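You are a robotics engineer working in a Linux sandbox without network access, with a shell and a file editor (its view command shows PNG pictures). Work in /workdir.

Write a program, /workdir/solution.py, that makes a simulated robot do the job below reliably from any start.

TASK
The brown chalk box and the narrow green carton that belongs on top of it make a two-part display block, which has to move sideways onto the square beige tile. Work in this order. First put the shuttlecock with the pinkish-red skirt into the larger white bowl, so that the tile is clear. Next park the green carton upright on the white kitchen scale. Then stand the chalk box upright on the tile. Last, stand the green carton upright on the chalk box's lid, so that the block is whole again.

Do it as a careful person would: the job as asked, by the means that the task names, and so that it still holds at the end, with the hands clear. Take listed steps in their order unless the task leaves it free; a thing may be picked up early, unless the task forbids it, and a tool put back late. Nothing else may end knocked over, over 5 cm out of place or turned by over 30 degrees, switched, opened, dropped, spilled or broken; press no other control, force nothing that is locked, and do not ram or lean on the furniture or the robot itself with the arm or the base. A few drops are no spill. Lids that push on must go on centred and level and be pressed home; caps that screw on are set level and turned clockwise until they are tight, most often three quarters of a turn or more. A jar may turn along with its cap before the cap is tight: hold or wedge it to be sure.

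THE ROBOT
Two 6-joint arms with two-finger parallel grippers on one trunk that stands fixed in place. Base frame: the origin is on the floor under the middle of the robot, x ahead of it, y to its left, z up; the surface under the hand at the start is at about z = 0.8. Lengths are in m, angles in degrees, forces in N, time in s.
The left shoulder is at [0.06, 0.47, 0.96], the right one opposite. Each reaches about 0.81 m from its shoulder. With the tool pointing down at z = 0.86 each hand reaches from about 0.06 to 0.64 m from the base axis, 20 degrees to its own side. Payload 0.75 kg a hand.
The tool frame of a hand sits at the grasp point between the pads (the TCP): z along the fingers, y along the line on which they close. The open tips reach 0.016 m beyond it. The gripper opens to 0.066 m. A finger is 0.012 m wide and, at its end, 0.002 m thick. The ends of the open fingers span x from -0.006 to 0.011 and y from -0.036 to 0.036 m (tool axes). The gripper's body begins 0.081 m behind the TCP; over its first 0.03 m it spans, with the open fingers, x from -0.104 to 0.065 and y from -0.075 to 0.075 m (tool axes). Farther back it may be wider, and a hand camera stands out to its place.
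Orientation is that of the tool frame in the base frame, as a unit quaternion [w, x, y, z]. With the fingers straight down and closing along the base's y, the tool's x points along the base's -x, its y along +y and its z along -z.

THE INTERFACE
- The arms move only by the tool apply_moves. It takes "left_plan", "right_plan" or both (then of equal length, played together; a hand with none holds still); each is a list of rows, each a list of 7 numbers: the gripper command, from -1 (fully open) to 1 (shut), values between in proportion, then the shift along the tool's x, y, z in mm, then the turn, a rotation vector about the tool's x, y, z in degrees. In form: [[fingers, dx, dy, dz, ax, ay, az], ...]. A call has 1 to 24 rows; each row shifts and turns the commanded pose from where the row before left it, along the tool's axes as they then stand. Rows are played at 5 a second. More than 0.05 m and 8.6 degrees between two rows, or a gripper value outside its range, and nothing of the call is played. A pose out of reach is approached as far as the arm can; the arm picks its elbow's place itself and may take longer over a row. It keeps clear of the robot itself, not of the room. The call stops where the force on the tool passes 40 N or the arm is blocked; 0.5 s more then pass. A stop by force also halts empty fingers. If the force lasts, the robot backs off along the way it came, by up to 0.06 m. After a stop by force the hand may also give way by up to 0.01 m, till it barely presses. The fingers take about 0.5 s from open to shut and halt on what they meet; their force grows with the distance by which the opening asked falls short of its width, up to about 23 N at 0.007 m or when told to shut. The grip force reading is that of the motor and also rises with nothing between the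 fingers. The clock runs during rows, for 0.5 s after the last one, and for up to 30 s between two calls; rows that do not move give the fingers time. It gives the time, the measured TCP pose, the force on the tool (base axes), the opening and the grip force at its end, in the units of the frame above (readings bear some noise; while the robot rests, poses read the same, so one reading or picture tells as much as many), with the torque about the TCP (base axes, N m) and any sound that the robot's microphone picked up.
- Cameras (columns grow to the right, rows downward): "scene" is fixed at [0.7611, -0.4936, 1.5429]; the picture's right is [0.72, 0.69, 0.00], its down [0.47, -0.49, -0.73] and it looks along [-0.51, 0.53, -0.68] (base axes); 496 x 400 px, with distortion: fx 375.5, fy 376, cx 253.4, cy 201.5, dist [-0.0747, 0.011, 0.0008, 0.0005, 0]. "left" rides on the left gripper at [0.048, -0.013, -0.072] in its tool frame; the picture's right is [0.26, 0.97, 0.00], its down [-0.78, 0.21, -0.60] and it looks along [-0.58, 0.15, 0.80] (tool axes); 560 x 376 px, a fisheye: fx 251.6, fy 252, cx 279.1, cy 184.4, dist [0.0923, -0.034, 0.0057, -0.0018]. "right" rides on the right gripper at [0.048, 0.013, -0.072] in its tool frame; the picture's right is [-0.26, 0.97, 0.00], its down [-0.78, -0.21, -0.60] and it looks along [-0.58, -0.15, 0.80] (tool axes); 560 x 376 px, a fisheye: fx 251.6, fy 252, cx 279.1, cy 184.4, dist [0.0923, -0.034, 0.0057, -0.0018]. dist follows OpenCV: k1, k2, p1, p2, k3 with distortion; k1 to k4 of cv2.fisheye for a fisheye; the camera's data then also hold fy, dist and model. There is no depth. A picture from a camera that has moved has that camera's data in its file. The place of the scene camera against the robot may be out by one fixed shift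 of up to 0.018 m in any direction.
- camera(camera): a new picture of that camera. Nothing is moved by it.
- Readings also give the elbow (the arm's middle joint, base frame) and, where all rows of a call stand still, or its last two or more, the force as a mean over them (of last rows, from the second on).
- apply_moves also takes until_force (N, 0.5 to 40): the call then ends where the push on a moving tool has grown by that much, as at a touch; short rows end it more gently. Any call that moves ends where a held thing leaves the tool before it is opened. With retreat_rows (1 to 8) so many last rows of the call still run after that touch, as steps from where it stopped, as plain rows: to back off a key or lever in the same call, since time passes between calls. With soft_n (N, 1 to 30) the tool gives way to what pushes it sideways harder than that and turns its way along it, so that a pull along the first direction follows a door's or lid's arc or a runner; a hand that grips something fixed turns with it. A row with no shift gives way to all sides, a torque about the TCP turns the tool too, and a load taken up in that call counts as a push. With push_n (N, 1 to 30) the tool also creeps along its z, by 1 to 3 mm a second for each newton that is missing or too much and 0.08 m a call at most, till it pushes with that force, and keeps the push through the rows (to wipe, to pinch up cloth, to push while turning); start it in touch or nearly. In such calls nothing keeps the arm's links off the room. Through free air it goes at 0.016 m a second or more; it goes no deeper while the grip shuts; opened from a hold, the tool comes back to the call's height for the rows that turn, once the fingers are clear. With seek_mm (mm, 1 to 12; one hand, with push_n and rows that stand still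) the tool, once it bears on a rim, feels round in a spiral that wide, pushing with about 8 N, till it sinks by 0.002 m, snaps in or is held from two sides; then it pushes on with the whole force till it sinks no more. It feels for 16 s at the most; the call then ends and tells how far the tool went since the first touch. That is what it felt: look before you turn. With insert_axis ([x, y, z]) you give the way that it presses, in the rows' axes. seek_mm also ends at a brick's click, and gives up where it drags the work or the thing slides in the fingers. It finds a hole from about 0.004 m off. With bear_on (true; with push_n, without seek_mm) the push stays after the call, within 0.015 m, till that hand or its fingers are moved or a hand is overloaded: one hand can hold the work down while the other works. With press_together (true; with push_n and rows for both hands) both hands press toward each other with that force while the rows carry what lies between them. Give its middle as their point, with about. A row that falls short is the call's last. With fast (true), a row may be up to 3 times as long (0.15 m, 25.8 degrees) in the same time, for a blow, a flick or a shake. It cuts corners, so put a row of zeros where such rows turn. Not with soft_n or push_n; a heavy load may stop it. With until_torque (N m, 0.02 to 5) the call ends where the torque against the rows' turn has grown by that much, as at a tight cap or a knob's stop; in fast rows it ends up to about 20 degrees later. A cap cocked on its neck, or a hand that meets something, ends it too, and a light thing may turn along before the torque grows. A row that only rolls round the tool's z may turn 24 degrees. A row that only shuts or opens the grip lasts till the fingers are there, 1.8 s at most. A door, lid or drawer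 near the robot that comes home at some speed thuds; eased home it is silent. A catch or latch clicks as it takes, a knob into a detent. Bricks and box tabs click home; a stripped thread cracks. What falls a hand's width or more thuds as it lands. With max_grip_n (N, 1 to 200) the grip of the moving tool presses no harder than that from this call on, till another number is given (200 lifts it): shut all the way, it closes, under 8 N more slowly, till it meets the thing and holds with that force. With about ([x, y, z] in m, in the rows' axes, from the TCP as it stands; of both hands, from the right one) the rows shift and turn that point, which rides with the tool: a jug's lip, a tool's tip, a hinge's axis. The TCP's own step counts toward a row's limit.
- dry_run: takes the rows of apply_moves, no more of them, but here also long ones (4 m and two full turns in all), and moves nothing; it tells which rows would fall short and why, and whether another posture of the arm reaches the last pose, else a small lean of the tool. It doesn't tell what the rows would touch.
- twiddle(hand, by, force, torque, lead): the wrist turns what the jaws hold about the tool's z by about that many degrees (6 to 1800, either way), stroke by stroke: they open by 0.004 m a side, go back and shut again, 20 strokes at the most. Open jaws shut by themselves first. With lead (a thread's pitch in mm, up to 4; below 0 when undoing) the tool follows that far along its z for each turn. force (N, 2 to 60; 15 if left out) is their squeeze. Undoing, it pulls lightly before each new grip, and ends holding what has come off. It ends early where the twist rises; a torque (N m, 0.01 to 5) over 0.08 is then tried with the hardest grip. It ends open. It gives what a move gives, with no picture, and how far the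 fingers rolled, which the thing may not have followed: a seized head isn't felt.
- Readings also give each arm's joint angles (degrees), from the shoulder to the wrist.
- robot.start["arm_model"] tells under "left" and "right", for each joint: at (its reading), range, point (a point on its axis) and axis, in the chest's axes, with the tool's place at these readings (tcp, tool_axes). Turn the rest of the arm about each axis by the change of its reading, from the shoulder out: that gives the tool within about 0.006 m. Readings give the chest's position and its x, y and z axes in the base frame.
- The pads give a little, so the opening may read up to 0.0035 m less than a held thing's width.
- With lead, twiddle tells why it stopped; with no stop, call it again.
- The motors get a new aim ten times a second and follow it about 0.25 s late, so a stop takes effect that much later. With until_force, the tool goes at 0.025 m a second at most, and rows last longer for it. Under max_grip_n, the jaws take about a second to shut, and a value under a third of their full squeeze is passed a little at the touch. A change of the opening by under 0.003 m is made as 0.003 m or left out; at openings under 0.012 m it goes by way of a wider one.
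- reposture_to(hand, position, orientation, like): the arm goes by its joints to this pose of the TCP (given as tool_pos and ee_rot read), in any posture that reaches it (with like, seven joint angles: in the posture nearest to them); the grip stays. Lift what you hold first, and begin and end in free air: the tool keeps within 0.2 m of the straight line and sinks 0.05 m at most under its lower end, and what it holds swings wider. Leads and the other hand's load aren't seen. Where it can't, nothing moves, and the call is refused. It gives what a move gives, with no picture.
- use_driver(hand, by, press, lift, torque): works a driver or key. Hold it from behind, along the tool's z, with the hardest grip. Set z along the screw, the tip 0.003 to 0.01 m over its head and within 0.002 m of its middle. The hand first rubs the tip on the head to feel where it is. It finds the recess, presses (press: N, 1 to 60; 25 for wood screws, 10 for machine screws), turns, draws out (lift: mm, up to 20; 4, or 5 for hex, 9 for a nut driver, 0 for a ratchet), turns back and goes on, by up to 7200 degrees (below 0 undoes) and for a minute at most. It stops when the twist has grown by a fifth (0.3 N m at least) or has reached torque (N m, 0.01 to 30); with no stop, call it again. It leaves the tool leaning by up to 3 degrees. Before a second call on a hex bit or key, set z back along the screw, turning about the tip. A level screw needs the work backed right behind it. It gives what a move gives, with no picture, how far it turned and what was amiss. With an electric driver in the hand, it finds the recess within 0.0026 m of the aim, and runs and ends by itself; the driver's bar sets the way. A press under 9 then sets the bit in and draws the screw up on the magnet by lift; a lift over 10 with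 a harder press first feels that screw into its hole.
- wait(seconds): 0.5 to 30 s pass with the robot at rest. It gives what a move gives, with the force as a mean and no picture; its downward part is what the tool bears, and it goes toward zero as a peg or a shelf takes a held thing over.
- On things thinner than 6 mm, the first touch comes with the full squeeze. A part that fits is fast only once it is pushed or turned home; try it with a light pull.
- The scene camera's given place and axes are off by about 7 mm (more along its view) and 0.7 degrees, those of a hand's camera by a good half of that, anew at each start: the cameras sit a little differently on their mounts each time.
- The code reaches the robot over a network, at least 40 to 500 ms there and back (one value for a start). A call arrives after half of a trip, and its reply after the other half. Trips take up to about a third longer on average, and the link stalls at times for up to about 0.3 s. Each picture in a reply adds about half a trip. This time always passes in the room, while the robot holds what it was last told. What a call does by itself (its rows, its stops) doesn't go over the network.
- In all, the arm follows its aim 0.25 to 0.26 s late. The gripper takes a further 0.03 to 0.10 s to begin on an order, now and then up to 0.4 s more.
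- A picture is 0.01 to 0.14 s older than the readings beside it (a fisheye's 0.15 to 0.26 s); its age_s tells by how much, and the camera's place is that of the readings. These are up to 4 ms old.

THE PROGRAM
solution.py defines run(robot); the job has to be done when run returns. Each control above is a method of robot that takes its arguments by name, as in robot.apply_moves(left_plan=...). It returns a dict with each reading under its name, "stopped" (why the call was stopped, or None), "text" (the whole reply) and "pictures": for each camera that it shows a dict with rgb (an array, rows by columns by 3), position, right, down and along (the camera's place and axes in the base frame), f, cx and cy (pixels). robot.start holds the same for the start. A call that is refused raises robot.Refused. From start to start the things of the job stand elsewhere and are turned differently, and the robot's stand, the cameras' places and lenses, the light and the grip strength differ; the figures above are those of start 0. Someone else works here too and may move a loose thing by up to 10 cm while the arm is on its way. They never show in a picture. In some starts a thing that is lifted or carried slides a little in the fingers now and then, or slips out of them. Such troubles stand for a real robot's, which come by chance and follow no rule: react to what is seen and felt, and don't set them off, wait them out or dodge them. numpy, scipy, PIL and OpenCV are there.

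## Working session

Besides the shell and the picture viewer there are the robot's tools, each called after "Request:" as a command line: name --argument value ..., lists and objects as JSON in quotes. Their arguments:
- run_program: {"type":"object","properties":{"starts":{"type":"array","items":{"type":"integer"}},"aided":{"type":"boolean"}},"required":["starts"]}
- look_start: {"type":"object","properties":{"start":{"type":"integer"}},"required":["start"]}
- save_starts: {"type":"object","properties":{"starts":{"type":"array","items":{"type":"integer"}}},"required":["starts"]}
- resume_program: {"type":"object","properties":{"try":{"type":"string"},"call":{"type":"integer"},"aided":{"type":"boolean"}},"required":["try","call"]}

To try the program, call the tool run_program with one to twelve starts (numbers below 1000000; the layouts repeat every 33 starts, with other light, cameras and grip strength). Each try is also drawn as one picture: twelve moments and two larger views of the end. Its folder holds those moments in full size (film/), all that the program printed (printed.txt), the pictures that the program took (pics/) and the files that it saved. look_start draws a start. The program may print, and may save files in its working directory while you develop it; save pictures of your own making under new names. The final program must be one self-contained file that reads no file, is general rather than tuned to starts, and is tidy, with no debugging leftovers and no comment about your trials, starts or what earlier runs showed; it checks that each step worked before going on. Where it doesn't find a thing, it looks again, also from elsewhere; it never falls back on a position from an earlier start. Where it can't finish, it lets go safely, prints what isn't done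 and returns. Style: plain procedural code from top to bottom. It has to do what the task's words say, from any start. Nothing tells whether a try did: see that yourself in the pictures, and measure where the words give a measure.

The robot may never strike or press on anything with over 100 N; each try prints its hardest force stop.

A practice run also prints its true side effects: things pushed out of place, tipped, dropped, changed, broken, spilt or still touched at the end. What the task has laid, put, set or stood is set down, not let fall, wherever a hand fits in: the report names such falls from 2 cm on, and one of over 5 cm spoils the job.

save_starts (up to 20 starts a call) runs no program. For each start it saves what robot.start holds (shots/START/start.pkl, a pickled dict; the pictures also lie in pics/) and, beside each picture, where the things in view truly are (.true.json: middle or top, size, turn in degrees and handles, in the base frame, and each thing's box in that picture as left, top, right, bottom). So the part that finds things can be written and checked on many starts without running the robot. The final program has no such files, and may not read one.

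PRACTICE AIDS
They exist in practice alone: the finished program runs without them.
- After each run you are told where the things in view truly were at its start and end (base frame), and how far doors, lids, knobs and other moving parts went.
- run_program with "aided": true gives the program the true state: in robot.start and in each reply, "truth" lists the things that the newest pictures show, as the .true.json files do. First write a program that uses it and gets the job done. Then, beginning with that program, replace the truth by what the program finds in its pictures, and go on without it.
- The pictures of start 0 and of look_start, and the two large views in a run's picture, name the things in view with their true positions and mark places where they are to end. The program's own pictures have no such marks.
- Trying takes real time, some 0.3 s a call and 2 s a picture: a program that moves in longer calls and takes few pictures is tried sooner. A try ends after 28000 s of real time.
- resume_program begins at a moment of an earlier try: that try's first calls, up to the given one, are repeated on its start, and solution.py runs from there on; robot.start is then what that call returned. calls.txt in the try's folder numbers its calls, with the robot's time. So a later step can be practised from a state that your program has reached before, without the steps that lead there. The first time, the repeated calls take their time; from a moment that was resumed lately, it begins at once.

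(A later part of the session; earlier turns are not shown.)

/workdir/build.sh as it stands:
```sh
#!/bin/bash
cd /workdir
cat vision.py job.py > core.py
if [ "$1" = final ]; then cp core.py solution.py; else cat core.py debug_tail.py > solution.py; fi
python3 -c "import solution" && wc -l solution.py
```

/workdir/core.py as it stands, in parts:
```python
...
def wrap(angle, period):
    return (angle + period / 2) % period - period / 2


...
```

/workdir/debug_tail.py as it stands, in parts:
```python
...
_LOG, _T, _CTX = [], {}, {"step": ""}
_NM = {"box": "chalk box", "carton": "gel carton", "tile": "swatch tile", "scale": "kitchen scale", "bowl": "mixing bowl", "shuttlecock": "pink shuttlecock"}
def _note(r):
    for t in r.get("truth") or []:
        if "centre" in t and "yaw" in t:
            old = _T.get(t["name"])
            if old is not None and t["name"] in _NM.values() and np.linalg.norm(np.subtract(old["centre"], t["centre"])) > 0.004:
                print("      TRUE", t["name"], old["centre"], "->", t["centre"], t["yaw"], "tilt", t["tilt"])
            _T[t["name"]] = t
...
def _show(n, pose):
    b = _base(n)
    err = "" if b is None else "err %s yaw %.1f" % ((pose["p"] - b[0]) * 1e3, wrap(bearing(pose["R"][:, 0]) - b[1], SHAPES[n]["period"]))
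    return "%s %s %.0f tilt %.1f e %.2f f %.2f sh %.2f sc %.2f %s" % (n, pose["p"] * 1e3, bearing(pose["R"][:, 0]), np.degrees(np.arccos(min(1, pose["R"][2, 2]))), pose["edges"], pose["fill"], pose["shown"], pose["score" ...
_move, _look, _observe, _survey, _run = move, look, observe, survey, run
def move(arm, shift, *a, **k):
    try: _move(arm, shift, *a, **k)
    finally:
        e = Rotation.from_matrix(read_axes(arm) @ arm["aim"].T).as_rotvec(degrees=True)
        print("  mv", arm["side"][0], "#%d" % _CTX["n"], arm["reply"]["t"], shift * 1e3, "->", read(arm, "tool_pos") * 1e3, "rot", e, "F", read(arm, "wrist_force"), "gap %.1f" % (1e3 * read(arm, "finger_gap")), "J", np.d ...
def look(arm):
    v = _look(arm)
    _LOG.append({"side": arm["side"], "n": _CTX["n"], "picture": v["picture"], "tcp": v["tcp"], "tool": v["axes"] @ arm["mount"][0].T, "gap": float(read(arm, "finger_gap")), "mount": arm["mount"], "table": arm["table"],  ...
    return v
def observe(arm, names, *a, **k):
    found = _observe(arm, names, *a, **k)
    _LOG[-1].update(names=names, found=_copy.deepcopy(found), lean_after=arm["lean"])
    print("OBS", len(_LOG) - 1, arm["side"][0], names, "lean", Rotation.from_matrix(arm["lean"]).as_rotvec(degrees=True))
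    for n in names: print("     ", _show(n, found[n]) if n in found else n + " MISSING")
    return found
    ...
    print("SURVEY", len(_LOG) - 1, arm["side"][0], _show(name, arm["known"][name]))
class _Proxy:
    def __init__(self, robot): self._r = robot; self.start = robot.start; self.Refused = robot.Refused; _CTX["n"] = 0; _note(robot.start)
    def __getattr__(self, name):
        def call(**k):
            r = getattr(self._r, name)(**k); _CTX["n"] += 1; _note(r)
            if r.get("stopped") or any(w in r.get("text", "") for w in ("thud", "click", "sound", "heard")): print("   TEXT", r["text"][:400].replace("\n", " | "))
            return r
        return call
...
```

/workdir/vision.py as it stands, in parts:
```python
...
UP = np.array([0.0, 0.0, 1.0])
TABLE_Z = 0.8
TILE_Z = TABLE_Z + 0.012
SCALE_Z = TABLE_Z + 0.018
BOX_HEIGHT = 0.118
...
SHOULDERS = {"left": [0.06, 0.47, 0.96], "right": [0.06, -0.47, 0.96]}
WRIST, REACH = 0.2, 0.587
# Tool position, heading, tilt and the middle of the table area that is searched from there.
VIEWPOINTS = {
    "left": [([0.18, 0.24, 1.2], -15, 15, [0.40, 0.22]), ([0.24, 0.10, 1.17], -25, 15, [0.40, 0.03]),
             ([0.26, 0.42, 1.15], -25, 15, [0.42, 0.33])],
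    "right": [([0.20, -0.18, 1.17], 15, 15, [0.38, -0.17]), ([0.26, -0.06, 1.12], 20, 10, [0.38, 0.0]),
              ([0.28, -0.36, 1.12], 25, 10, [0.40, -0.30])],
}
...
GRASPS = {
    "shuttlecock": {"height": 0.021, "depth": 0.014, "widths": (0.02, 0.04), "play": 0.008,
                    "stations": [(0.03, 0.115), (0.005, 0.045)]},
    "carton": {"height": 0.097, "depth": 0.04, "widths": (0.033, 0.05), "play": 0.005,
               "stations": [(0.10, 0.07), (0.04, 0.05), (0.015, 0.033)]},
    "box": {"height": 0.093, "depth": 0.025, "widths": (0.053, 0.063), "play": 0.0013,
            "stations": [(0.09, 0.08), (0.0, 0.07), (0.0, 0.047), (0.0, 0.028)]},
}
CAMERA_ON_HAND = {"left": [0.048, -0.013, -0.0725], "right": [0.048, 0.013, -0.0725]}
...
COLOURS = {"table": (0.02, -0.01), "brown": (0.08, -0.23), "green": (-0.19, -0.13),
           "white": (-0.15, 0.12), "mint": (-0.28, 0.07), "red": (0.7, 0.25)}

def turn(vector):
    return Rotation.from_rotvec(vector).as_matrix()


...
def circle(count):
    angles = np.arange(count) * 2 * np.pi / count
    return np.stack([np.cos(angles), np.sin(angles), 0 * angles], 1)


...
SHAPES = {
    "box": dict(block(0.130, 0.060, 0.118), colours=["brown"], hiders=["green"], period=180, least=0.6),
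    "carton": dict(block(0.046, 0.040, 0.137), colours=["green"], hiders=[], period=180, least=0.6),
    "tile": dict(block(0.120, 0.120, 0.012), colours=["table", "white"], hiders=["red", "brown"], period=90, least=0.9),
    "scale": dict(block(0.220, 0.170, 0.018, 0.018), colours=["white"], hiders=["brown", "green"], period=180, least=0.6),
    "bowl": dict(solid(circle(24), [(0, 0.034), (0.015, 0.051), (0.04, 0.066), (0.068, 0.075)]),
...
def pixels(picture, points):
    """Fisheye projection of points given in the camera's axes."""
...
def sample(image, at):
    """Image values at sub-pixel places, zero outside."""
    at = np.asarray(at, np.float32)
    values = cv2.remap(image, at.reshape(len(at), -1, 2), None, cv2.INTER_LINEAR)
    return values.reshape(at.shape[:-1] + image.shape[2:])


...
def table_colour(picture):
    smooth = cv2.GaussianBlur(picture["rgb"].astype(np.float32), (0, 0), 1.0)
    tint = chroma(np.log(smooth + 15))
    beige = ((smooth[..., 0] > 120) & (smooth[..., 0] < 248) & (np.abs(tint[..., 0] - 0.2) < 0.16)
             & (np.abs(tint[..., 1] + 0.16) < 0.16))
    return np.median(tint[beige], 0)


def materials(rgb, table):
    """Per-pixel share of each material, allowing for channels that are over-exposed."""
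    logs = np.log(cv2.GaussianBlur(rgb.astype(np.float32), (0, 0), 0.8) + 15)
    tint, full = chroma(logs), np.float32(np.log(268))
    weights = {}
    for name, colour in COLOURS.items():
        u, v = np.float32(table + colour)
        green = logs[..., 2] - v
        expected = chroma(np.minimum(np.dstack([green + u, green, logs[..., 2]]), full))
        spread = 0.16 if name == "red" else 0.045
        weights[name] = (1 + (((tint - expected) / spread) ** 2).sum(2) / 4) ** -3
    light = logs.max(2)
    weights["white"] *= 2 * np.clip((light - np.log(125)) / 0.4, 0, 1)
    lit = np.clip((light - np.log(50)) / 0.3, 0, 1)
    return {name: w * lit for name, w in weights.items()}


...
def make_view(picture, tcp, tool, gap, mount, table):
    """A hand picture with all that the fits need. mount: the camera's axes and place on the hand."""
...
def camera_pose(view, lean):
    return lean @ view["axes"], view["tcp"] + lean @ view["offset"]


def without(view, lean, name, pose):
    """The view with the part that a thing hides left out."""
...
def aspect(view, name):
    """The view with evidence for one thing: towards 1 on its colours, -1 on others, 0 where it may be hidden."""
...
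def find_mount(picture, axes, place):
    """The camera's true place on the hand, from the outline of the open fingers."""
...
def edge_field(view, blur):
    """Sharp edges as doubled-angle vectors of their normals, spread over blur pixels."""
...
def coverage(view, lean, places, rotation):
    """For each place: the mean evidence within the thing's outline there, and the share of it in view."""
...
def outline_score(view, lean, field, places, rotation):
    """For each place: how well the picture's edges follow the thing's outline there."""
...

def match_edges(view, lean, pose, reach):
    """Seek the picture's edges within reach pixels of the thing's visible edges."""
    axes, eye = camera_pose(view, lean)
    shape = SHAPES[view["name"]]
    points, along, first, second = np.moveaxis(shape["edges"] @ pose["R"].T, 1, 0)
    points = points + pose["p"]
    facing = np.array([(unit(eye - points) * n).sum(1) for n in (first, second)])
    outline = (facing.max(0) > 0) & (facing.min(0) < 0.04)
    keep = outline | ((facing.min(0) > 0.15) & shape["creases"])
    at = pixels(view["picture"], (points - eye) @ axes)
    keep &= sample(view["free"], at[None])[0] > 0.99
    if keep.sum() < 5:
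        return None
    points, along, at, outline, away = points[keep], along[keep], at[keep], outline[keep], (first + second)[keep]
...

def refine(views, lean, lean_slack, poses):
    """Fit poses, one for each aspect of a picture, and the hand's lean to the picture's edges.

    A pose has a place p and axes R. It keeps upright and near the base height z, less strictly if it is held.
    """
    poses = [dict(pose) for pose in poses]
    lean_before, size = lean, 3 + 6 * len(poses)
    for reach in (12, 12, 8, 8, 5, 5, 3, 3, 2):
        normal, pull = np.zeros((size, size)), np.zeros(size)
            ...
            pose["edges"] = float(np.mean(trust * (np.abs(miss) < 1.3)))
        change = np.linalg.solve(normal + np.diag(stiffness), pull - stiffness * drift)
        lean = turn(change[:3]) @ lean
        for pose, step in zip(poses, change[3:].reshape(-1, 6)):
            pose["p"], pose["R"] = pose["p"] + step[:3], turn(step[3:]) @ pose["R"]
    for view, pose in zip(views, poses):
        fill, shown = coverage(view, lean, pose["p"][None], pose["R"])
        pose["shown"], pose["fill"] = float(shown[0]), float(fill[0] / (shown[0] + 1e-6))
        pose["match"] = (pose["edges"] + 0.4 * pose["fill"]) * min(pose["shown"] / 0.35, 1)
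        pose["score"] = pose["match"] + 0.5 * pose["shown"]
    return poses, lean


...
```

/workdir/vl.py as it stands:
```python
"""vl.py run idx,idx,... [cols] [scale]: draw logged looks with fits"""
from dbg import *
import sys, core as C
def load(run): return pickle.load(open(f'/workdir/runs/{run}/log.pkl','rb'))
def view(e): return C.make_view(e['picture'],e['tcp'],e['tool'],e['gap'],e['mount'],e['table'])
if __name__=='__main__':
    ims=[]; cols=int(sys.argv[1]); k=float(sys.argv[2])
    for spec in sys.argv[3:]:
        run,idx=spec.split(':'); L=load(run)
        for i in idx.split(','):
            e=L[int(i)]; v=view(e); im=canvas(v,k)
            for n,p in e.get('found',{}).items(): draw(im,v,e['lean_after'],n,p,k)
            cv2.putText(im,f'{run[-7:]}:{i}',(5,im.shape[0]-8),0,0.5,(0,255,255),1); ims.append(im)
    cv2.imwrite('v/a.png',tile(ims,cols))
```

```bash
cd /workdir && python3 - <<'EOF'
from vl import *
np.set_printoptions(precision=2)
for run,i,box in [('004_start1',13,(275,43,305,48)),('004_start1',14,(287,8,315,14)),('004_start0',19,(270,68,280,73))]:
    e=load(run)[i]; x0,y0,x1,y1=box; px=e['picture']['rgb'][y0:y1,x0:x1].reshape(-1,3).astype(float); m=np.median(px,0); l=np.log(m+15)
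    print(m,np.array([l[0]-l[1],l[2]-l[1]])-e['table'])
EOF
python3 - <<'EOF'
s=open('/workdir/vision.py').read()
a=s.index('def refine(')
s=s[:a]+'''def refine(view, lean, lean_slack, pose):
    """Fit a pose and the hand's lean to the picture's edges.

    A pose has a place p and axes R. It keeps upright and near the base height z, less strictly if it is held.
    """
    place, axes, fitted, edges = pose["p"], pose["R"], lean, 0.0
    lift, tilt = (0.025, 0.1) if pose.get("held") else (0.005, 0.002)
    stiffness = np.array([np.radians(lean_slack)] * 3 + [0.03, 0.03, lift, tilt, tilt, 0.3]) ** -2
    for reach in (12, 12, 8, 8, 5, 5, 3, 3, 2):
        found = match_edges(view, fitted, place, axes, reach)
        if found is None:
            break
        points, slopes, miss, trust = found
        rates = np.hstack([-np.cross(points - view["tcp"], slopes), slopes, np.cross(points - place, slopes)])
        weights = trust / (1 + (2.5 * miss / reach) ** 2) / max(1.5, reach / 2) ** 2
        drift = [*Rotation.from_matrix(fitted @ lean.T).as_rotvec(), 0, 0, place[2] - pose["z"], *np.cross(UP, axes[:, 2])]
        change = np.linalg.solve(rates.T @ (rates * weights[:, None]) + np.diag(stiffness),
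                                 rates.T @ (weights * miss) - stiffness * drift)
        fitted, place, axes = turn(change[:3]) @ fitted, place + change[3:6], turn(change[6:]) @ axes
        edges = float(np.mean(trust * (np.abs(miss) < 1.3)))
    fill, shown = (float(value[0]) for value in coverage(view, fitted, place[None], axes))
    match = (edges + 0.4 * fill / (shown + 1e-6)) * min(shown / 0.35, 1)
    return dict(pose, p=place, R=axes, lean=fitted, match=match, shown=shown, edges=edges, fill=fill / (shown + 1e-6))


def search(view, lean, lean_slack, guess, radius):
    """The best fit of a thing within radius of a guess. A fit next to the guess is preferred."""
    shape = SHAPES[view["name"]]
    steps = np.arange(-radius, radius + 1e-6, 0.01)
    places = guess["p"] + np.array([[x, y, 0] for x in steps for y in steps if np.hypot(x, y) < radius + 0.005])
    middle = guess["p"] + UP * shape["faces"][:, 0, 2].mean()
    field = edge_field(view, min(1.5 / np.linalg.norm(middle - camera_pose(view, lean)[1]), 10.0))
    soft = dict(view, seen=cv2.GaussianBlur(view["seen"], (0, 0), 2.0))
    rotations = [turn(UP * np.radians(yaw)) for yaw in range(0, shape["period"], 10)]
    scores = np.array([coverage(soft, lean, places, r)[0] + outline_score(view, lean, field, places, r) for r in rotations])

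    def merit(pose):
        return pose["match"] + 0.5 * pose["shown"] + 0.1 * (np.linalg.norm(pose["p"] - guess["p"]) < 0.025)

    fits = [refine(view, lean, lean_slack, guess)]
    for _ in range(10):
        k, i = np.unravel_index(scores.argmax(), scores.shape)
        fits.append(refine(view, lean, lean_slack, dict(guess, p=places[i], R=rotations[k])))
        scores[np.ix_(np.arange(k - 1, k + 2) % len(scores), np.linalg.norm(places - places[i], axis=1) < 0.016)] = -9
    best = max(fits, key=merit)
    for yaw in (-12, 0, 12, 90):
        fits.append(refine(view, best["lean"], lean_slack, dict(best, R=turn(UP * np.radians(yaw)) @ best["R"])))
    return max(fits, key=merit)
'''
s=s.replace('def match_edges(view, lean, pose, reach):','def match_edges(view, lean, place, rotation, reach):').replace('''np.moveaxis(shape["edges"] @ pose["R"].T, 1, 0)
    points = points + pose["p"]''','''np.moveaxis(shape["edges"] @ rotation.T, 1, 0)
    points = points + place''')
s=s.replace('"red": (0.7, 0.25)}','"orange": (0.15, -0.7), "red": (0.7, 0.25)}')
s=s.replace('spread = 0.16 if name == "red" else 0.045','spread = {"red": 0.16, "orange": 0.08}.get(name, 0.045)')
s=s.replace('colours=["green"], hiders=[]','colours=["green", "orange"], hiders=[]').replace('colours=["brown"], hiders=["green"]','colours=["brown"], hiders=["green", "orange"]')
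s=s.replace('WRIST, REACH = 0.2, 0.587','WRIST, EASY_REACH, FULL_REACH = 0.2, 0.56, 0.585\nGRIP_FORCE = 15')
s=s.replace('"height": 0.021, "depth": 0.014','"height": 0.023, "depth": 0.012').replace('[(0.09, 0.08), (0.0, 0.07)','[(0.09, 0.095), (0.0, 0.07)')
open('/workdir/vision.py','w').write(s)
EOF
cat > job.py <<'EOF'


def tool_axes(heading, tilt):
    """Fingers down, leaning by tilt towards heading and closing across it."""
    return Rotation.from_euler("ZY", [heading, 180 - tilt], degrees=True).as_matrix()


def direction(heading):
    return np.array([np.cos(np.radians(heading)), np.sin(np.radians(heading)), 0.0])


def bearing(vector):
    return np.degrees(np.arctan2(vector[1], vector[0]))


def nearest(angle, wish, period):
    """The angle, give or take whole periods, that is nearest to wish."""
    return wish + (angle - wish + period / 2) % period - period / 2


def flat(vector):
    return np.linalg.norm(vector[:2])


def upright(place, heading=0.0):
    return {"p": np.array(place, float), "R": turn(UP * np.radians(heading)), "z": place[2]}


def picture_axes(picture):
    return Rotation.from_matrix(np.array([picture["right"], picture["down"], picture["along"]], float).T).as_matrix()


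def read(arm, name):
    return np.array(arm["reply"][arm["side"] + "_" + name], float)


def tcp(arm):
    return read(arm, "tool_pos")


def read_axes(arm):
    return Rotation.from_quat(np.roll(read(arm, "ee_rot"), -1)).as_matrix()


def outward(arm, place):
    return bearing(place - arm["shoulder"])


def holding(arm):
    return arm["load"] is not None and read(arm, "finger_gap") > 0.015


def held_pose(arm):
    tool = arm["lean"] @ read_axes(arm)
    base = tcp(arm) + tool @ arm["load"]["p"]
    return {"p": base, "R": tool @ arm["load"]["R"], "z": base[2], "held": True}


def make_arm(robot, side, known):
    """All that is kept about one arm.

    aim: the commanded axes; lean: how the hand truly leans from its readings; known: the last pose of each thing.
    """
    arm = {"robot": robot, "side": side, "known": known, "reply": robot.start, "shoulder": np.array(SHOULDERS[side]),
           "grip": -1.0, "lean": np.eye(3), "load": None}
    picture = robot.start["pictures"][side]
    arm["aim"] = read_axes(arm)
    axes = arm["aim"].T @ picture_axes(picture)
    arm["given place"] = (picture["position"] - tcp(arm)) @ arm["aim"]
    arm["mount"] = axes, find_mount(picture, axes, np.array(CAMERA_ON_HAND[side]))[0]
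    arm["table"] = table_colour(picture)
    return arm


def move(arm, shift, rotation=None, step=0.025, rest=0):
    """Shift the commanded pose along the base's axes and turn it to rotation."""
    start = arm["aim"]
    arm["aim"] = start if rotation is None else rotation
    swing = Rotation.from_matrix(start.T @ arm["aim"]).as_rotvec()
    count = int(np.ceil(max(1, np.linalg.norm(shift) / step, np.degrees(np.linalg.norm(swing)) / 6)))
    rows = [[*(1000 * shift @ start @ turn(swing * i / count) / count), *np.degrees(swing / count)] for i in range(count)]
    rows = [[float(v) for v in [arm["grip"], *row]] for row in rows + [[0] * 6] * rest]
    for i in range(0, len(rows), 24):
        arm["reply"] = arm["robot"].apply_moves(**{arm["side"] + "_plan": rows[i:i + 24]}, max_grip_n=GRIP_FORCE)
        if arm["reply"]["stopped"]:
            break
    if arm["reply"]["stopped"] or Rotation.from_matrix(arm["aim"].T @ read_axes(arm)).magnitude() > 0.15:
        arm["aim"] = read_axes(arm)
        raise RuntimeError(arm["reply"]["stopped"] or "the arm has fallen short")


def stretch(arm, position, rotation):
    return np.linalg.norm(position - WRIST * rotation[:, 2] - arm["shoulder"])


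def least_tilt(arm, floor, goals):
    """The least tilt from floor on with which the arm easily reaches each (position, heading), or else the best one."""
    def excess(tilt):
        return max(EASY_REACH, *(stretch(arm, position, tool_axes(heading, tilt)) for position, heading in goals))

    return min(range(floor, 52, 2), key=lambda tilt: excess(tilt) + 0.0002 * tilt)


def go(arm, position, heading, tilt, step=0.025):
    """Move to a pose, or as near to it as the arm reaches, allowing for the hand's lean."""
    position, rotation = np.array(position, float), arm["lean"].T @ tool_axes(heading, tilt)
    while stretch(arm, position, rotation) > FULL_REACH and flat(position - arm["shoulder"]) > 0.2:
        position -= 0.002 * direction(outward(arm, position))
    now = nearest(bearing(arm["aim"][:, 1]) - 90, outward(arm, tcp(arm)), 360)
    then = nearest(heading, outward(arm, position), 360)
    if abs(then - now) > 130:
        move(arm, (position - tcp(arm)) / 2, tool_axes((now + then) / 2, tilt), step)
    move(arm, position - tcp(arm), rotation, step, rest=1)
    if np.linalg.norm(position - tcp(arm)) > 0.03:
        move(arm, position - tcp(arm), rest=1)


def rise(arm, height):
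    """Go straight up until the tool is at least at this height."""
    for _ in range(3):
        if tcp(arm)[2] < height:
            move(arm, UP * (height + 0.012 - tcp(arm)[2]), step=0.015)


def look(arm):
    picture = arm["robot"].camera(camera=arm["side"])["pictures"][arm["side"]]
    tool = picture_axes(picture) @ arm["mount"][0].T
    view = make_view(picture, picture["position"] - tool @ arm["given place"], tool, float(read(arm, "finger_gap")),
                     arm["mount"], arm["table"])
    arm["view"] = without(view, arm["lean"], arm["load"]["name"], held_pose(arm)) if holding(arm) else view
    return arm["view"]


def locate(view, lean, slack, guesses, radius):
    """The poses of those things, given from front to back, that are seen within radius of their guesses."""
    found = {}
    for name, guess in guesses.items():
        pose = search(aspect(view, name), lean, slack, guess, radius)
        if pose["match"] > SHAPES[name]["least"]:
            found[name], lean = pose, pose["lean"]
            view = without(view, lean, name, pose)
    return found, lean


def observe(arm, names, slack=2.0):
    """Whether all these things are seen around where they last were. slack: degrees that the lean may have changed."""
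    found, arm["lean"] = locate(look(arm), arm["lean"], slack, {name: arm["known"][name] for name in names}, 0.12)
    for name in names:
        del arm["known"][name]
    arm["known"].update(found)
    return len(found) == len(names)


def survey(arm, name, levels, attempt):
    """Unless its place is known, look for a thing on these levels from one viewpoint after another."""
    viewpoints = VIEWPOINTS[arm["side"]]
    for index in range(attempt, attempt + len(viewpoints)):
        if name in arm["known"]:
            return
        position, heading, tilt, middle = viewpoints[index % len(viewpoints)]
        if np.linalg.norm(position - tcp(arm)) > 0.03:
            rise(arm, 1.07)
            go(arm, position, heading, arm["load"]["tilt"] if holding(arm) else tilt)
            arm["view"] = None
        view = aspect(arm.get("view") or look(arm), name)
        fits = [search(view, arm["lean"], 2.5, upright([*middle, z]), 0.24) for z in levels]
        best = max(fits, key=lambda pose: pose["match"])
        if best["match"] > SHAPES[name]["least"]:
            arm["known"][name], arm["lean"] = best, best["lean"]
    if name not in arm["known"]:
        raise RuntimeError(f"the {name} is not to be seen")


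def home_in(arm, name, side_angle, floor_tilt, goals):
    """Come down over a thing, looking at each station. Gives the point to grip, the heading and the tilt."""
    grasp, known = GRASPS[name], arm["known"]
    stage, nudges, heading = 0, 0, None
    for _ in range(18):
        point = known[name]["p"] + UP * grasp["height"]
        if heading is None:
            heading = nearest(bearing(known[name]["R"][:, 0]), outward(arm, point) + side_angle, grasp["period"])
            tilt = least_tilt(arm, floor_tilt, [(point + UP * (grasp["depth"] + 0.035), heading), *goals])
        back, height = grasp["stations"][stage]
        station = point + UP * (grasp["depth"] + height) - back * direction(heading)
        if nudges:
            station[2] = max(station[2] - 0.003, tcp(arm)[2] - 0.002)
        go(arm, station, heading, tilt)
        before = known[name]
        if not observe(arm, [name], 2.0 if stage < 2 else 1.0):
            if stage == 0:
                raise RuntimeError(f"the {name} is not where it was")
            known[name], stage, nudges = before, 0, 0
            continue
        moved = known[name]["p"] + UP * grasp["height"] - point
        turned = nearest(bearing(known[name]["R"][:, 0]) - heading, 0, grasp["period"])
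        point, heading = point + moved, heading + turned
        if flat(moved) > (0.012 if stage > 1 else 0.035) or abs(turned) > 15:
            stage, nudges, heading = 0, 0, None
        elif stage < len(grasp["stations"]) - 1:
            stage += 1
        elif abs((point - tcp(arm)) @ direction(heading + 90)) < grasp["play"] and abs(turned) < 6:
            return point, heading - turned, tilt
        else:
            stage, nudges = (stage, nudges + 1) if nudges < 2 else (1, 0)
    raise RuntimeError(f"the hand does not settle over the {name}")


def take(arm, name, side_angle, floor_tilt, goals=()):
    """Grip a thing from above, with a tilt that also reaches the goals, and lift it."""
    point, heading, tilt = home_in(arm, name, side_angle, floor_tilt, goals)
    entry = point + UP * (GRASPS[name]["depth"] + 0.004)
    move(arm, entry - tcp(arm), step=0.006)
    if tcp(arm)[2] > entry[2] + 0.007 and read(arm, "wrist_force")[2] > 11:
        raise RuntimeError(f"a finger has met the top of the {name}")
    move(arm, point - tcp(arm), step=0.01)
    arm["grip"] = 1.0
    move(arm, 0 * UP, rest=2)
    gap, (least, most) = read(arm, "finger_gap"), GRASPS[name]["widths"]
    if not least < gap < most:
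        raise RuntimeError(f"the fingers have missed the {name}")
    pose, tool = arm["known"][name], tool_axes(heading, tilt)
    lengthwise = nearest(heading, bearing(pose["R"][:, 0]), 180) + 90 * (name == "carton" and gap > 0.0412)
    arm["load"] = {"name": name, "p": (pose["p"] - tcp(arm)) @ tool * [1, 0, 1], "heading": heading, "tilt": tilt,
                   "R": tool.T @ turn(UP * np.radians(lengthwise)), "from": pose["p"]}
    del arm["known"][name]
    rise(arm, tcp(arm)[2] + 0.04)


def carry(arm, base, heading):
    """Bring the base of the held thing to a place."""
    load = arm["load"]
    go(arm, base - tool_axes(heading, load["tilt"]) @ load["p"], heading, load["tilt"], step=0.02)
    if not holding(arm):
        raise RuntimeError(f"the {load['name']} has slipped out")


def lift_to(arm, level):
    rise(arm, tcp(arm)[2] + level - held_pose(arm)["p"][2])


def hover(arm, name, spot, heading, aside, heights):
    """Bring the held thing over spot(pose) of another thing, looking at that first from the side, then from above."""
    known = arm["known"]
    for shift in [aside + UP * heights[0]] + [UP * heights[1]] * 3:
        goal = spot(known[name]) + shift
        carry(arm, goal, heading)
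        if not observe(arm, [name]):
            raise RuntimeError(f"the {name} is not where it was")
        if flat(spot(known[name]) - held_pose(arm)["p"]) < 0.018:
            return spot(known[name])
    raise RuntimeError(f"the hand does not settle over the {name}")


def let_go(arm, opening=-1.0):
    """Open the fingers and draw them back out."""
    name, pose = arm["load"]["name"], held_pose(arm)
    arm["known"][name] = upright(pose["p"], bearing(pose["R"][:, 0]))
    arm["grip"], arm["load"] = opening, None
    move(arm, 0 * UP, rest=2)
    move(arm, -(GRASPS[name]["depth"] + 0.06) * arm["aim"][:, 2], step=0.012)
    arm["grip"] = -1.0


def set_down(arm, shift):
    """Lower the held thing by about shift, in the end step by step until it bears, and let go of it."""
    level = tcp(arm)[2] + shift[2]
    move(arm, shift + UP * min(0.009, -shift[2] - 0.004), step=0.006)
    free = read(arm, "wrist_force")[2]
    for _ in range(12):
        move(arm, -0.004 * UP)
        push = read(arm, "wrist_force")[2]
        if push > 18 or push > max(free + 6, 9) and tcp(arm)[2] < level + 0.01:
            break
    else:
        raise RuntimeError(f"the {arm['load']['name']} finds nothing to stand on")
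    move(arm, 0.003 * UP)
    let_go(arm)


def watch(right, left, name, levels, attempt):
    """Put the right hand where it sees a thing from the side that faces away from the left arm."""
    for _ in range(4):
        survey(right, name, levels, attempt)
        place = right["known"][name]["p"]
        heading = outward(left, place) + 168 - 12 * (attempt % 2)
        position = place * [1, 1, 0] - 0.22 * direction(heading) + 1.07 * UP
        if flat(position - tcp(right)) > 0.035:
            rise(right, 1.0)
            go(right, position, heading, 30)
        if observe(right, [name]) and flat(right["known"][name]["p"] - place) < 0.06:
            return
    raise RuntimeError(f"the {name} is not to be seen")


def stand_on(right, left, support, height, aligned):
    """Stand what the left hand holds on the middle of another thing, guided by the right hand's camera."""
    known, name = left["known"], left["load"]["name"]
    goal = known[support]["p"] + UP * (height + 0.06)
    heading = outward(left, goal)
    if aligned:
        heading = nearest(bearing(known[support]["R"][:, 0]), heading, 90)
    lift_to(left, goal[2] - 0.02)
    for _ in range(7):
        carry(left, goal, heading)
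        known[name] = held_pose(left)
        if not observe(right, [name, support], 0.4):
            raise RuntimeError(f"the {name} is not seen over the {support}")
        thing = known.pop(name)
        shift = known[support]["p"] + UP * height - thing["p"]
        slant = np.cross(UP, thing["R"][:, 2])
        twist = nearest(bearing(known[support]["R"][:, 0]) - bearing(thing["R"][:, 0]), 0, 90) * aligned
        if flat(shift) < 0.008 and -shift[2] > 0.012 and np.linalg.norm(slant) < 0.1 and abs(twist) < 8:
            break
        goal = held_pose(left)["p"] + shift + UP * (0.035 if flat(shift) < 0.02 else 0.05)
        if abs(twist) > 4:
            heading += twist
        if np.linalg.norm(slant) > 0.07:
            left["lean"] = turn(slant) @ left["lean"]
            goal += np.cross(slant, thing["p"] - tcp(left)) * 0
    else:
        raise RuntimeError(f"the {name} does not settle over the {support}")
    tilt = left["load"]["tilt"]
    set_down(left, shift)
    go(left, tcp(left) - 0.08 * direction(heading) + 0.03 * UP, heading, tilt)
    known[name] = upright(known[support]["p"] + UP * height, bearing(thing["R"][:, 0]))
    if not observe(right, [name, support], 0.4) or flat(known[name]["p"] - known[support]["p"]) > 0.02:
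        raise RuntimeError(f"the {name} does not stand on the {support}")


def put_shuttlecock_in_bowl(right, left, attempt):
    known = right["known"]
    survey(right, "bowl", [TABLE_Z], attempt)
    if not holding(right):
        survey(right, "shuttlecock", [TILE_Z], attempt)
        known.setdefault("tile", upright([*known["shuttlecock"]["p"][:2], TABLE_Z]))
        take(right, "shuttlecock", 0, 10)
    heading = right["load"]["heading"]
    to_cork = 0.024 * held_pose(right)["R"][:, 0]
    lift_to(right, TABLE_Z + 0.1)
    aside = 0.08 * direction(bearing(tcp(right) - known["bowl"]["p"]))
    middle = hover(right, "bowl", lambda bowl: bowl["p"] + to_cork, heading, aside, (0.14, 0.1))
    carry(right, middle + 0.05 * UP, heading)
    carry(right, middle + 0.019 * UP, heading)
    let_go(right, -0.4)
    del known["shuttlecock"]
    go(right, known["bowl"]["p"] + 0.17 * UP - 0.02 * direction(heading), heading, 10)
    if not observe(right, ["bowl"]):
        raise RuntimeError("the bowl is not where it was")
    axes, eye = camera_pose(right["view"], right["lean"])
    inside = known["bowl"]["p"] + 0.03 * UP + np.concatenate([circle(16) * r for r in (0.008, 0.02, 0.032, 0.044)])
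    red = sample(aspect(right["view"], "shuttlecock")["seen"], pixels(right["view"]["picture"], (inside - eye) @ axes)[None])
    if np.mean(red > 0) < 0.15:
        raise RuntimeError("the shuttlecock is not in the bowl")


def pan(scale):
    """The middle of the scale's pan, which lies beyond its display."""
    return scale["p"] + 0.018 * scale["R"][:, 0] * np.sign(scale["R"][0, 0]) + UP * (SCALE_Z - TABLE_Z)


def park_carton_on_scale(right, left, attempt):
    known = left["known"]
    survey(left, "scale", [TABLE_Z], attempt)
    if not holding(left):
        if attempt == 0:
            survey(left, "box", [TABLE_Z], attempt)
            known["carton"] = upright([*known["box"]["p"][:2], TABLE_Z + BOX_HEIGHT], bearing(known["box"]["R"][:, 0]))
        survey(left, "carton", [TABLE_Z + BOX_HEIGHT, SCALE_Z, TABLE_Z], attempt)
        take(left, "carton", 0, 22)
    heading, tilt = outward(left, pan(known["scale"])) - 45, left["load"]["tilt"]
    aside = -0.08 * direction(heading)
    lift_to(left, TABLE_Z + BOX_HEIGHT + 0.03)
    carry(left, pan(known["scale"]) + aside + UP * (held_pose(left)["p"][2] - SCALE_Z), heading)
    middle = hover(left, "scale", pan, heading, aside, (0.07, 0.04))
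    left["long side"] = nearest(bearing(held_pose(left)["R"][:, 0]) - outward(left, middle), 0, 180)
    set_down(left, middle - held_pose(left)["p"])
    go(left, middle - 0.09 * direction(heading) + 0.2 * UP, heading, tilt)
    if not observe(left, ["carton", "scale"]) or flat(known["carton"]["p"] - pan(known["scale"])) > 0.035:
        raise RuntimeError("the carton does not stand on the scale")


def stand_box_on_tile(right, left, attempt):
    known = left["known"]
    watch(right, left, "tile", [TABLE_Z], attempt)
    if not holding(left):
        survey(left, "box", [TABLE_Z, TILE_Z], attempt)
        rise(left, 1.01)
        goal = known["tile"]["p"] + UP * 0.18
        take(left, "box", 0, 22, [(goal, outward(left, goal))])
    stand_on(right, left, "tile", TILE_Z - TABLE_Z, False)


def stand_carton_on_box(right, left, attempt):
    known = left["known"]
    watch(right, left, "box", [TILE_Z], attempt)
    if not holding(left):
        survey(left, "carton", [SCALE_Z, TILE_Z + BOX_HEIGHT, TABLE_Z], attempt)
        rise(left, max(1.01, known["carton"]["p"][2] + 0.17))
        goal = known["box"]["p"] + UP * (BOX_HEIGHT + 0.15)
        take(left, "carton", left["long side"], 26, [(goal, outward(left, goal))])
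    stand_on(right, left, "box", BOX_HEIGHT, True)


def back_off(arm):
    """After a mishap: open empty fingers and draw back."""
    if not holding(arm):
        arm["grip"], arm["load"] = -1.0, None
        move(arm, 0 * UP)
    move(arm, 0.03 * UP - 0.04 * arm["aim"][:, 2], step=0.012)
    arm["view"] = None


def put_back(arm):
    """Set down what is still held where it was taken."""
    if holding(arm):
        place = arm["load"]["from"]
        carry(arm, np.array([*place[:2], max(held_pose(arm)["p"][2], place[2] + 0.04)]), arm["load"]["heading"])
        set_down(arm, place - held_pose(arm)["p"])


def tried(robot, action, *arguments):
    try:
        action(*arguments)
    except (RuntimeError, robot.Refused) as trouble:
        print(f"{action.__name__.replace('_', ' ')}: {trouble}")
        return False
    return True


def run(robot):
    known = {}
    right, left = (make_arm(robot, side, known) for side in ("right", "left"))
    tried(robot, go, left, *VIEWPOINTS["left"][0][:3])
    steps = [put_shuttlecock_in_bowl, park_carton_on_scale, stand_box_on_tile, stand_carton_on_box]
    for index, step in enumerate(steps):
        arm = left if index else right
        for attempt in range(ATTEMPTS):
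            if tried(robot, step, right, left, attempt):
                break
            tried(robot, back_off, arm)
        else:
            tried(robot, put_back, arm)
            print("Not done:", ", ".join(step.__name__.replace("_", " ") for step in steps[index:]))
            return
    print("Done.")
EOF
python3 - <<'EOF'
s=open('/workdir/vision.py').read()
s=s.replace('GRIP_FORCE = 15','GRIP_FORCE = 15\nATTEMPTS = 4')
s=s.replace('"play": 0.008,','"play": 0.008, "period": 180,').replace('"play": 0.005,','"play": 0.005, "period": 90,').replace('"play": 0.0013,','"play": 0.0013, "period": 180,')
open('/workdir/vision.py','w').write(s)
j=open('/workdir/job.py').read()
j=j.replace('''            goal += np.cross(slant, thing["p"] - tcp(left)) * 0
''','')
j=j.replace('''        goal = held_pose(left)["p"] + shift + UP * (0.035 if flat(shift) < 0.02 else 0.05)
        if abs(twist) > 4:
            heading += twist
        if np.linalg.norm(slant) > 0.07:
            left["lean"] = turn(slant) @ left["lean"]
''','''        if abs(twist) > 4:
            heading += twist
        if np.linalg.norm(slant) > 0.07:
            left["lean"] = turn(slant) @ left["lean"]
        goal = held_pose(left)["p"] + shift + UP * (0.035 if flat(shift) < 0.02 else 0.05)
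''')
open('/workdir/job.py','w').write(j)
d=open('/workdir/debug_tail.py').read()
d=d.replace('wrap(bearing(pose["R"][:, 0]) - b[1], SHAPES','nearest(bearing(pose["R"][:, 0]) - b[1], 0, SHAPES').replace('sc %.2f','m %.2f').replace('pose["score"]','pose["match"]')
a=d.index('def observe('); b=d.index('class _Proxy')
d=d[:a]+'''def observe(arm, names, slack=2.0):
    ok = _observe(arm, names, slack)
    found = {n: arm["known"][n] for n in names if n in arm["known"]}
    _LOG[-1].update(names=names, found=_copy.deepcopy(found), lean_after=arm["lean"], slack=slack)
    print("OBS", len(_LOG) - 1, arm["side"][0], "lean", Rotation.from_matrix(arm["lean"]).as_rotvec(degrees=True)[:2], " || ".join(_show(n, found[n]) if n in found else n + " MISSING" for n in names))
    return ok
def survey(arm, name, *a, **k):
    if name in arm["known"]: return
    _survey(arm, name, *a, **k)
    _LOG.append(dict([e for e in _LOG if e["side"] == arm["side"]][-1], names=[name], found={name: arm["known"][name]}, lean_after=arm["lean"], survey=True))
    print("SURVEY", len(_LOG) - 1, arm["side"][0], "lean", Rotation.from_matrix(arm["lean"]).as_rotvec(degrees=True)[:2], _show(name, arm["known"][name]))
'''+d[b:]
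d=d.replace('"T": dict(_T),','"T": dict(_T), "load": (arm["load"]["name"], held_pose(arm)) if holding(arm) else None,')
d=d.replace('''if r.get("stopped") or any(w in r.get("text", "") for w in ("thud", "click", "sound", "heard")): print("   TEXT", r["text"][:400].replace("\\n", " | "))''','''extra = [l for l in r.get("text", "").split("\\n") if l and not l.startswith(("t:", "left_", "right_", "chest", "truth"))]
            if extra and name != "camera": print("   TEXT", " | ".join(extra)[:300])''')
d=d.replace('''> 0.004:
                print("      TRUE", t["name"], old["centre"], "->", t["centre"], t["yaw"], "tilt", t["tilt"])''','''> 0.0025:
                _CTX["true"] = _CTX.get("true", "") + " {%s %s %.0f/%d}" % (t["name"].split()[-1][:6], (np.array(t["centre"]) * 1e3).round().astype(int), t["yaw"], t["tilt"])
                if np.linalg.norm(np.subtract(old["centre"], t["centre"])) > 0.015 and _CTX.get("load") != t["name"]: print("JUMP", t["name"], old["centre"], old["yaw"], "->", t["centre"], t["yaw"], "tilt", t["tilt"])''')
d=d.replace('''    try: _move(arm, shift, *a, **k)''','''    _CTX["load"] = arm["load"] and _NM[arm["load"]["name"]]
    try: _move(arm, shift, *a, **k)''').replace('arm["reply"].get("sound") or "")','_CTX.pop("true", ""))')
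open('/workdir/debug_tail.py','w').write(d)
EOF
./build.sh; ALL=1 python3 rp.py 004_start1:12,13,14,15,18,25,26 004_start0:14,15,16,19
```

```text
[236. 177.  67.] [ 0.11 -0.73]
[251. 193.  78.] [ 0.09 -0.68]
[91.5 72.5 36. ] [ 0.06 -0.41]
858 solution.py
_start1 12 l    box [ 22.4 -18.4  -0.7] yaw -11.8 tilt 0 lean [-2.4 -6.2] e 0.64 f 0.53 sh 0.91 m 0.85 t 0.8
_start1 13 l carton [22.7  2.6 -7.3] yaw -88.5 tilt 0 lean [-0.2 -4.9] e 0.79 f 0.05 sh 1.00 m 0.81 t 0.5
_start1 13 l    box [4.8 6.7 2.4] yaw 0.6 tilt 0 lean [-0.2 -4.9] e 0.68 f 0.94 sh 0.37 m 1.06 t 0.5
_start1 14 l carton [-1.1  6.4 -0.1] yaw 1.2 tilt 0 lean [-0.  -3.2] e 0.89 f -0.05 sh 1.00 m 0.88 t 0.5
_start1 14 l box MISSING
_start1 15 l carton [ 0.2  6.5 -1.3] yaw 0.2 tilt 0 lean [ 0.3 -3.4] e 0.86 f -0.07 sh 0.99 m 0.83 t 0.3
_start1 18 l carton [-0.8 -1.9  2.9] yaw -1.6 tilt 0 lean [ 1.2 -1. ] e 0.93 f 0.75 sh 1.00 m 1.23 t 0.9
_start1 18 l  scale [ -4.4 -11.2   3.5] yaw 0.1 tilt 0 lean [ 1.2 -1. ] e 0.86 f 0.39 sh 0.75 m 1.02 t 0.9
_start1 25 r    box [27.6 16.7  6.1] yaw -11.5 tilt 2 lean [-3. -1.] e 0.63 f 0.82 sh 1.00 m 0.96 t 0.8
_start1 25 r   tile [21.6  9.7 -0.8] yaw -6.0 tilt 0 lean [-3. -1.] e 1.00 f 0.76 sh 0.65 m 1.30 t 0.8
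_start1 26 r    box [25.3 13.6 19.2] yaw -7.0 tilt 4 lean [-8.8  4.3] e 0.66 f 0.80 sh 1.00 m 0.98 t 0.8
_start1 26 r   tile [120.3   1.    0.4] yaw 20.8 tilt 0 lean [-8.8  4.3] e 0.32 f 0.98 sh 0.97 m 0.71 t 0.8
_start0 14 l carton [ 5.   9.3 -4.7] yaw 3.7 tilt 0 lean [ 0.6 -2.8] e 0.89 f 0.67 sh 1.00 m 1.15 t 0.8
_start0 14 l    box [ 4.2  9.2 -8. ] yaw 3.8 tilt 0 lean [ 0.6 -2.8] e 0.86 f 0.62 sh 0.76 m 1.11 t 0.8
_start0 15 l carton [ 2.1  7.  -3.2] yaw 3.5 tilt 0 lean [ 0.9 -1.8] e 0.99 f 0.83 sh 1.00 m 1.32 t 0.8
_start0 15 l    box [-1.9  8.8 -5.9] yaw 4.2 tilt 0 lean [ 0.9 -1.8] e 0.94 f 0.93 sh 0.47 m 1.32 t 0.8
_start0 16 l carton [ 1.5  6.4 -2.9] yaw 3.6 tilt 0 lean [ 0.3 -3.1] e 0.96 f 0.74 sh 1.00 m 1.26 t 0.4
_start0 19 l carton [ 4.9  0.5 -1.9] yaw 2.4 tilt 0 lean [-0.5 -2. ] e 0.98 f 0.73 sh 1.00 m 1.27 t 1.0
_start0 19 l  scale [  0.4 -11.4   1.3] yaw 3.3 tilt 0 lean [-0.5 -2. ] e 0.96 f 0.68 sh 0.72 m 1.23 t 1.0
```

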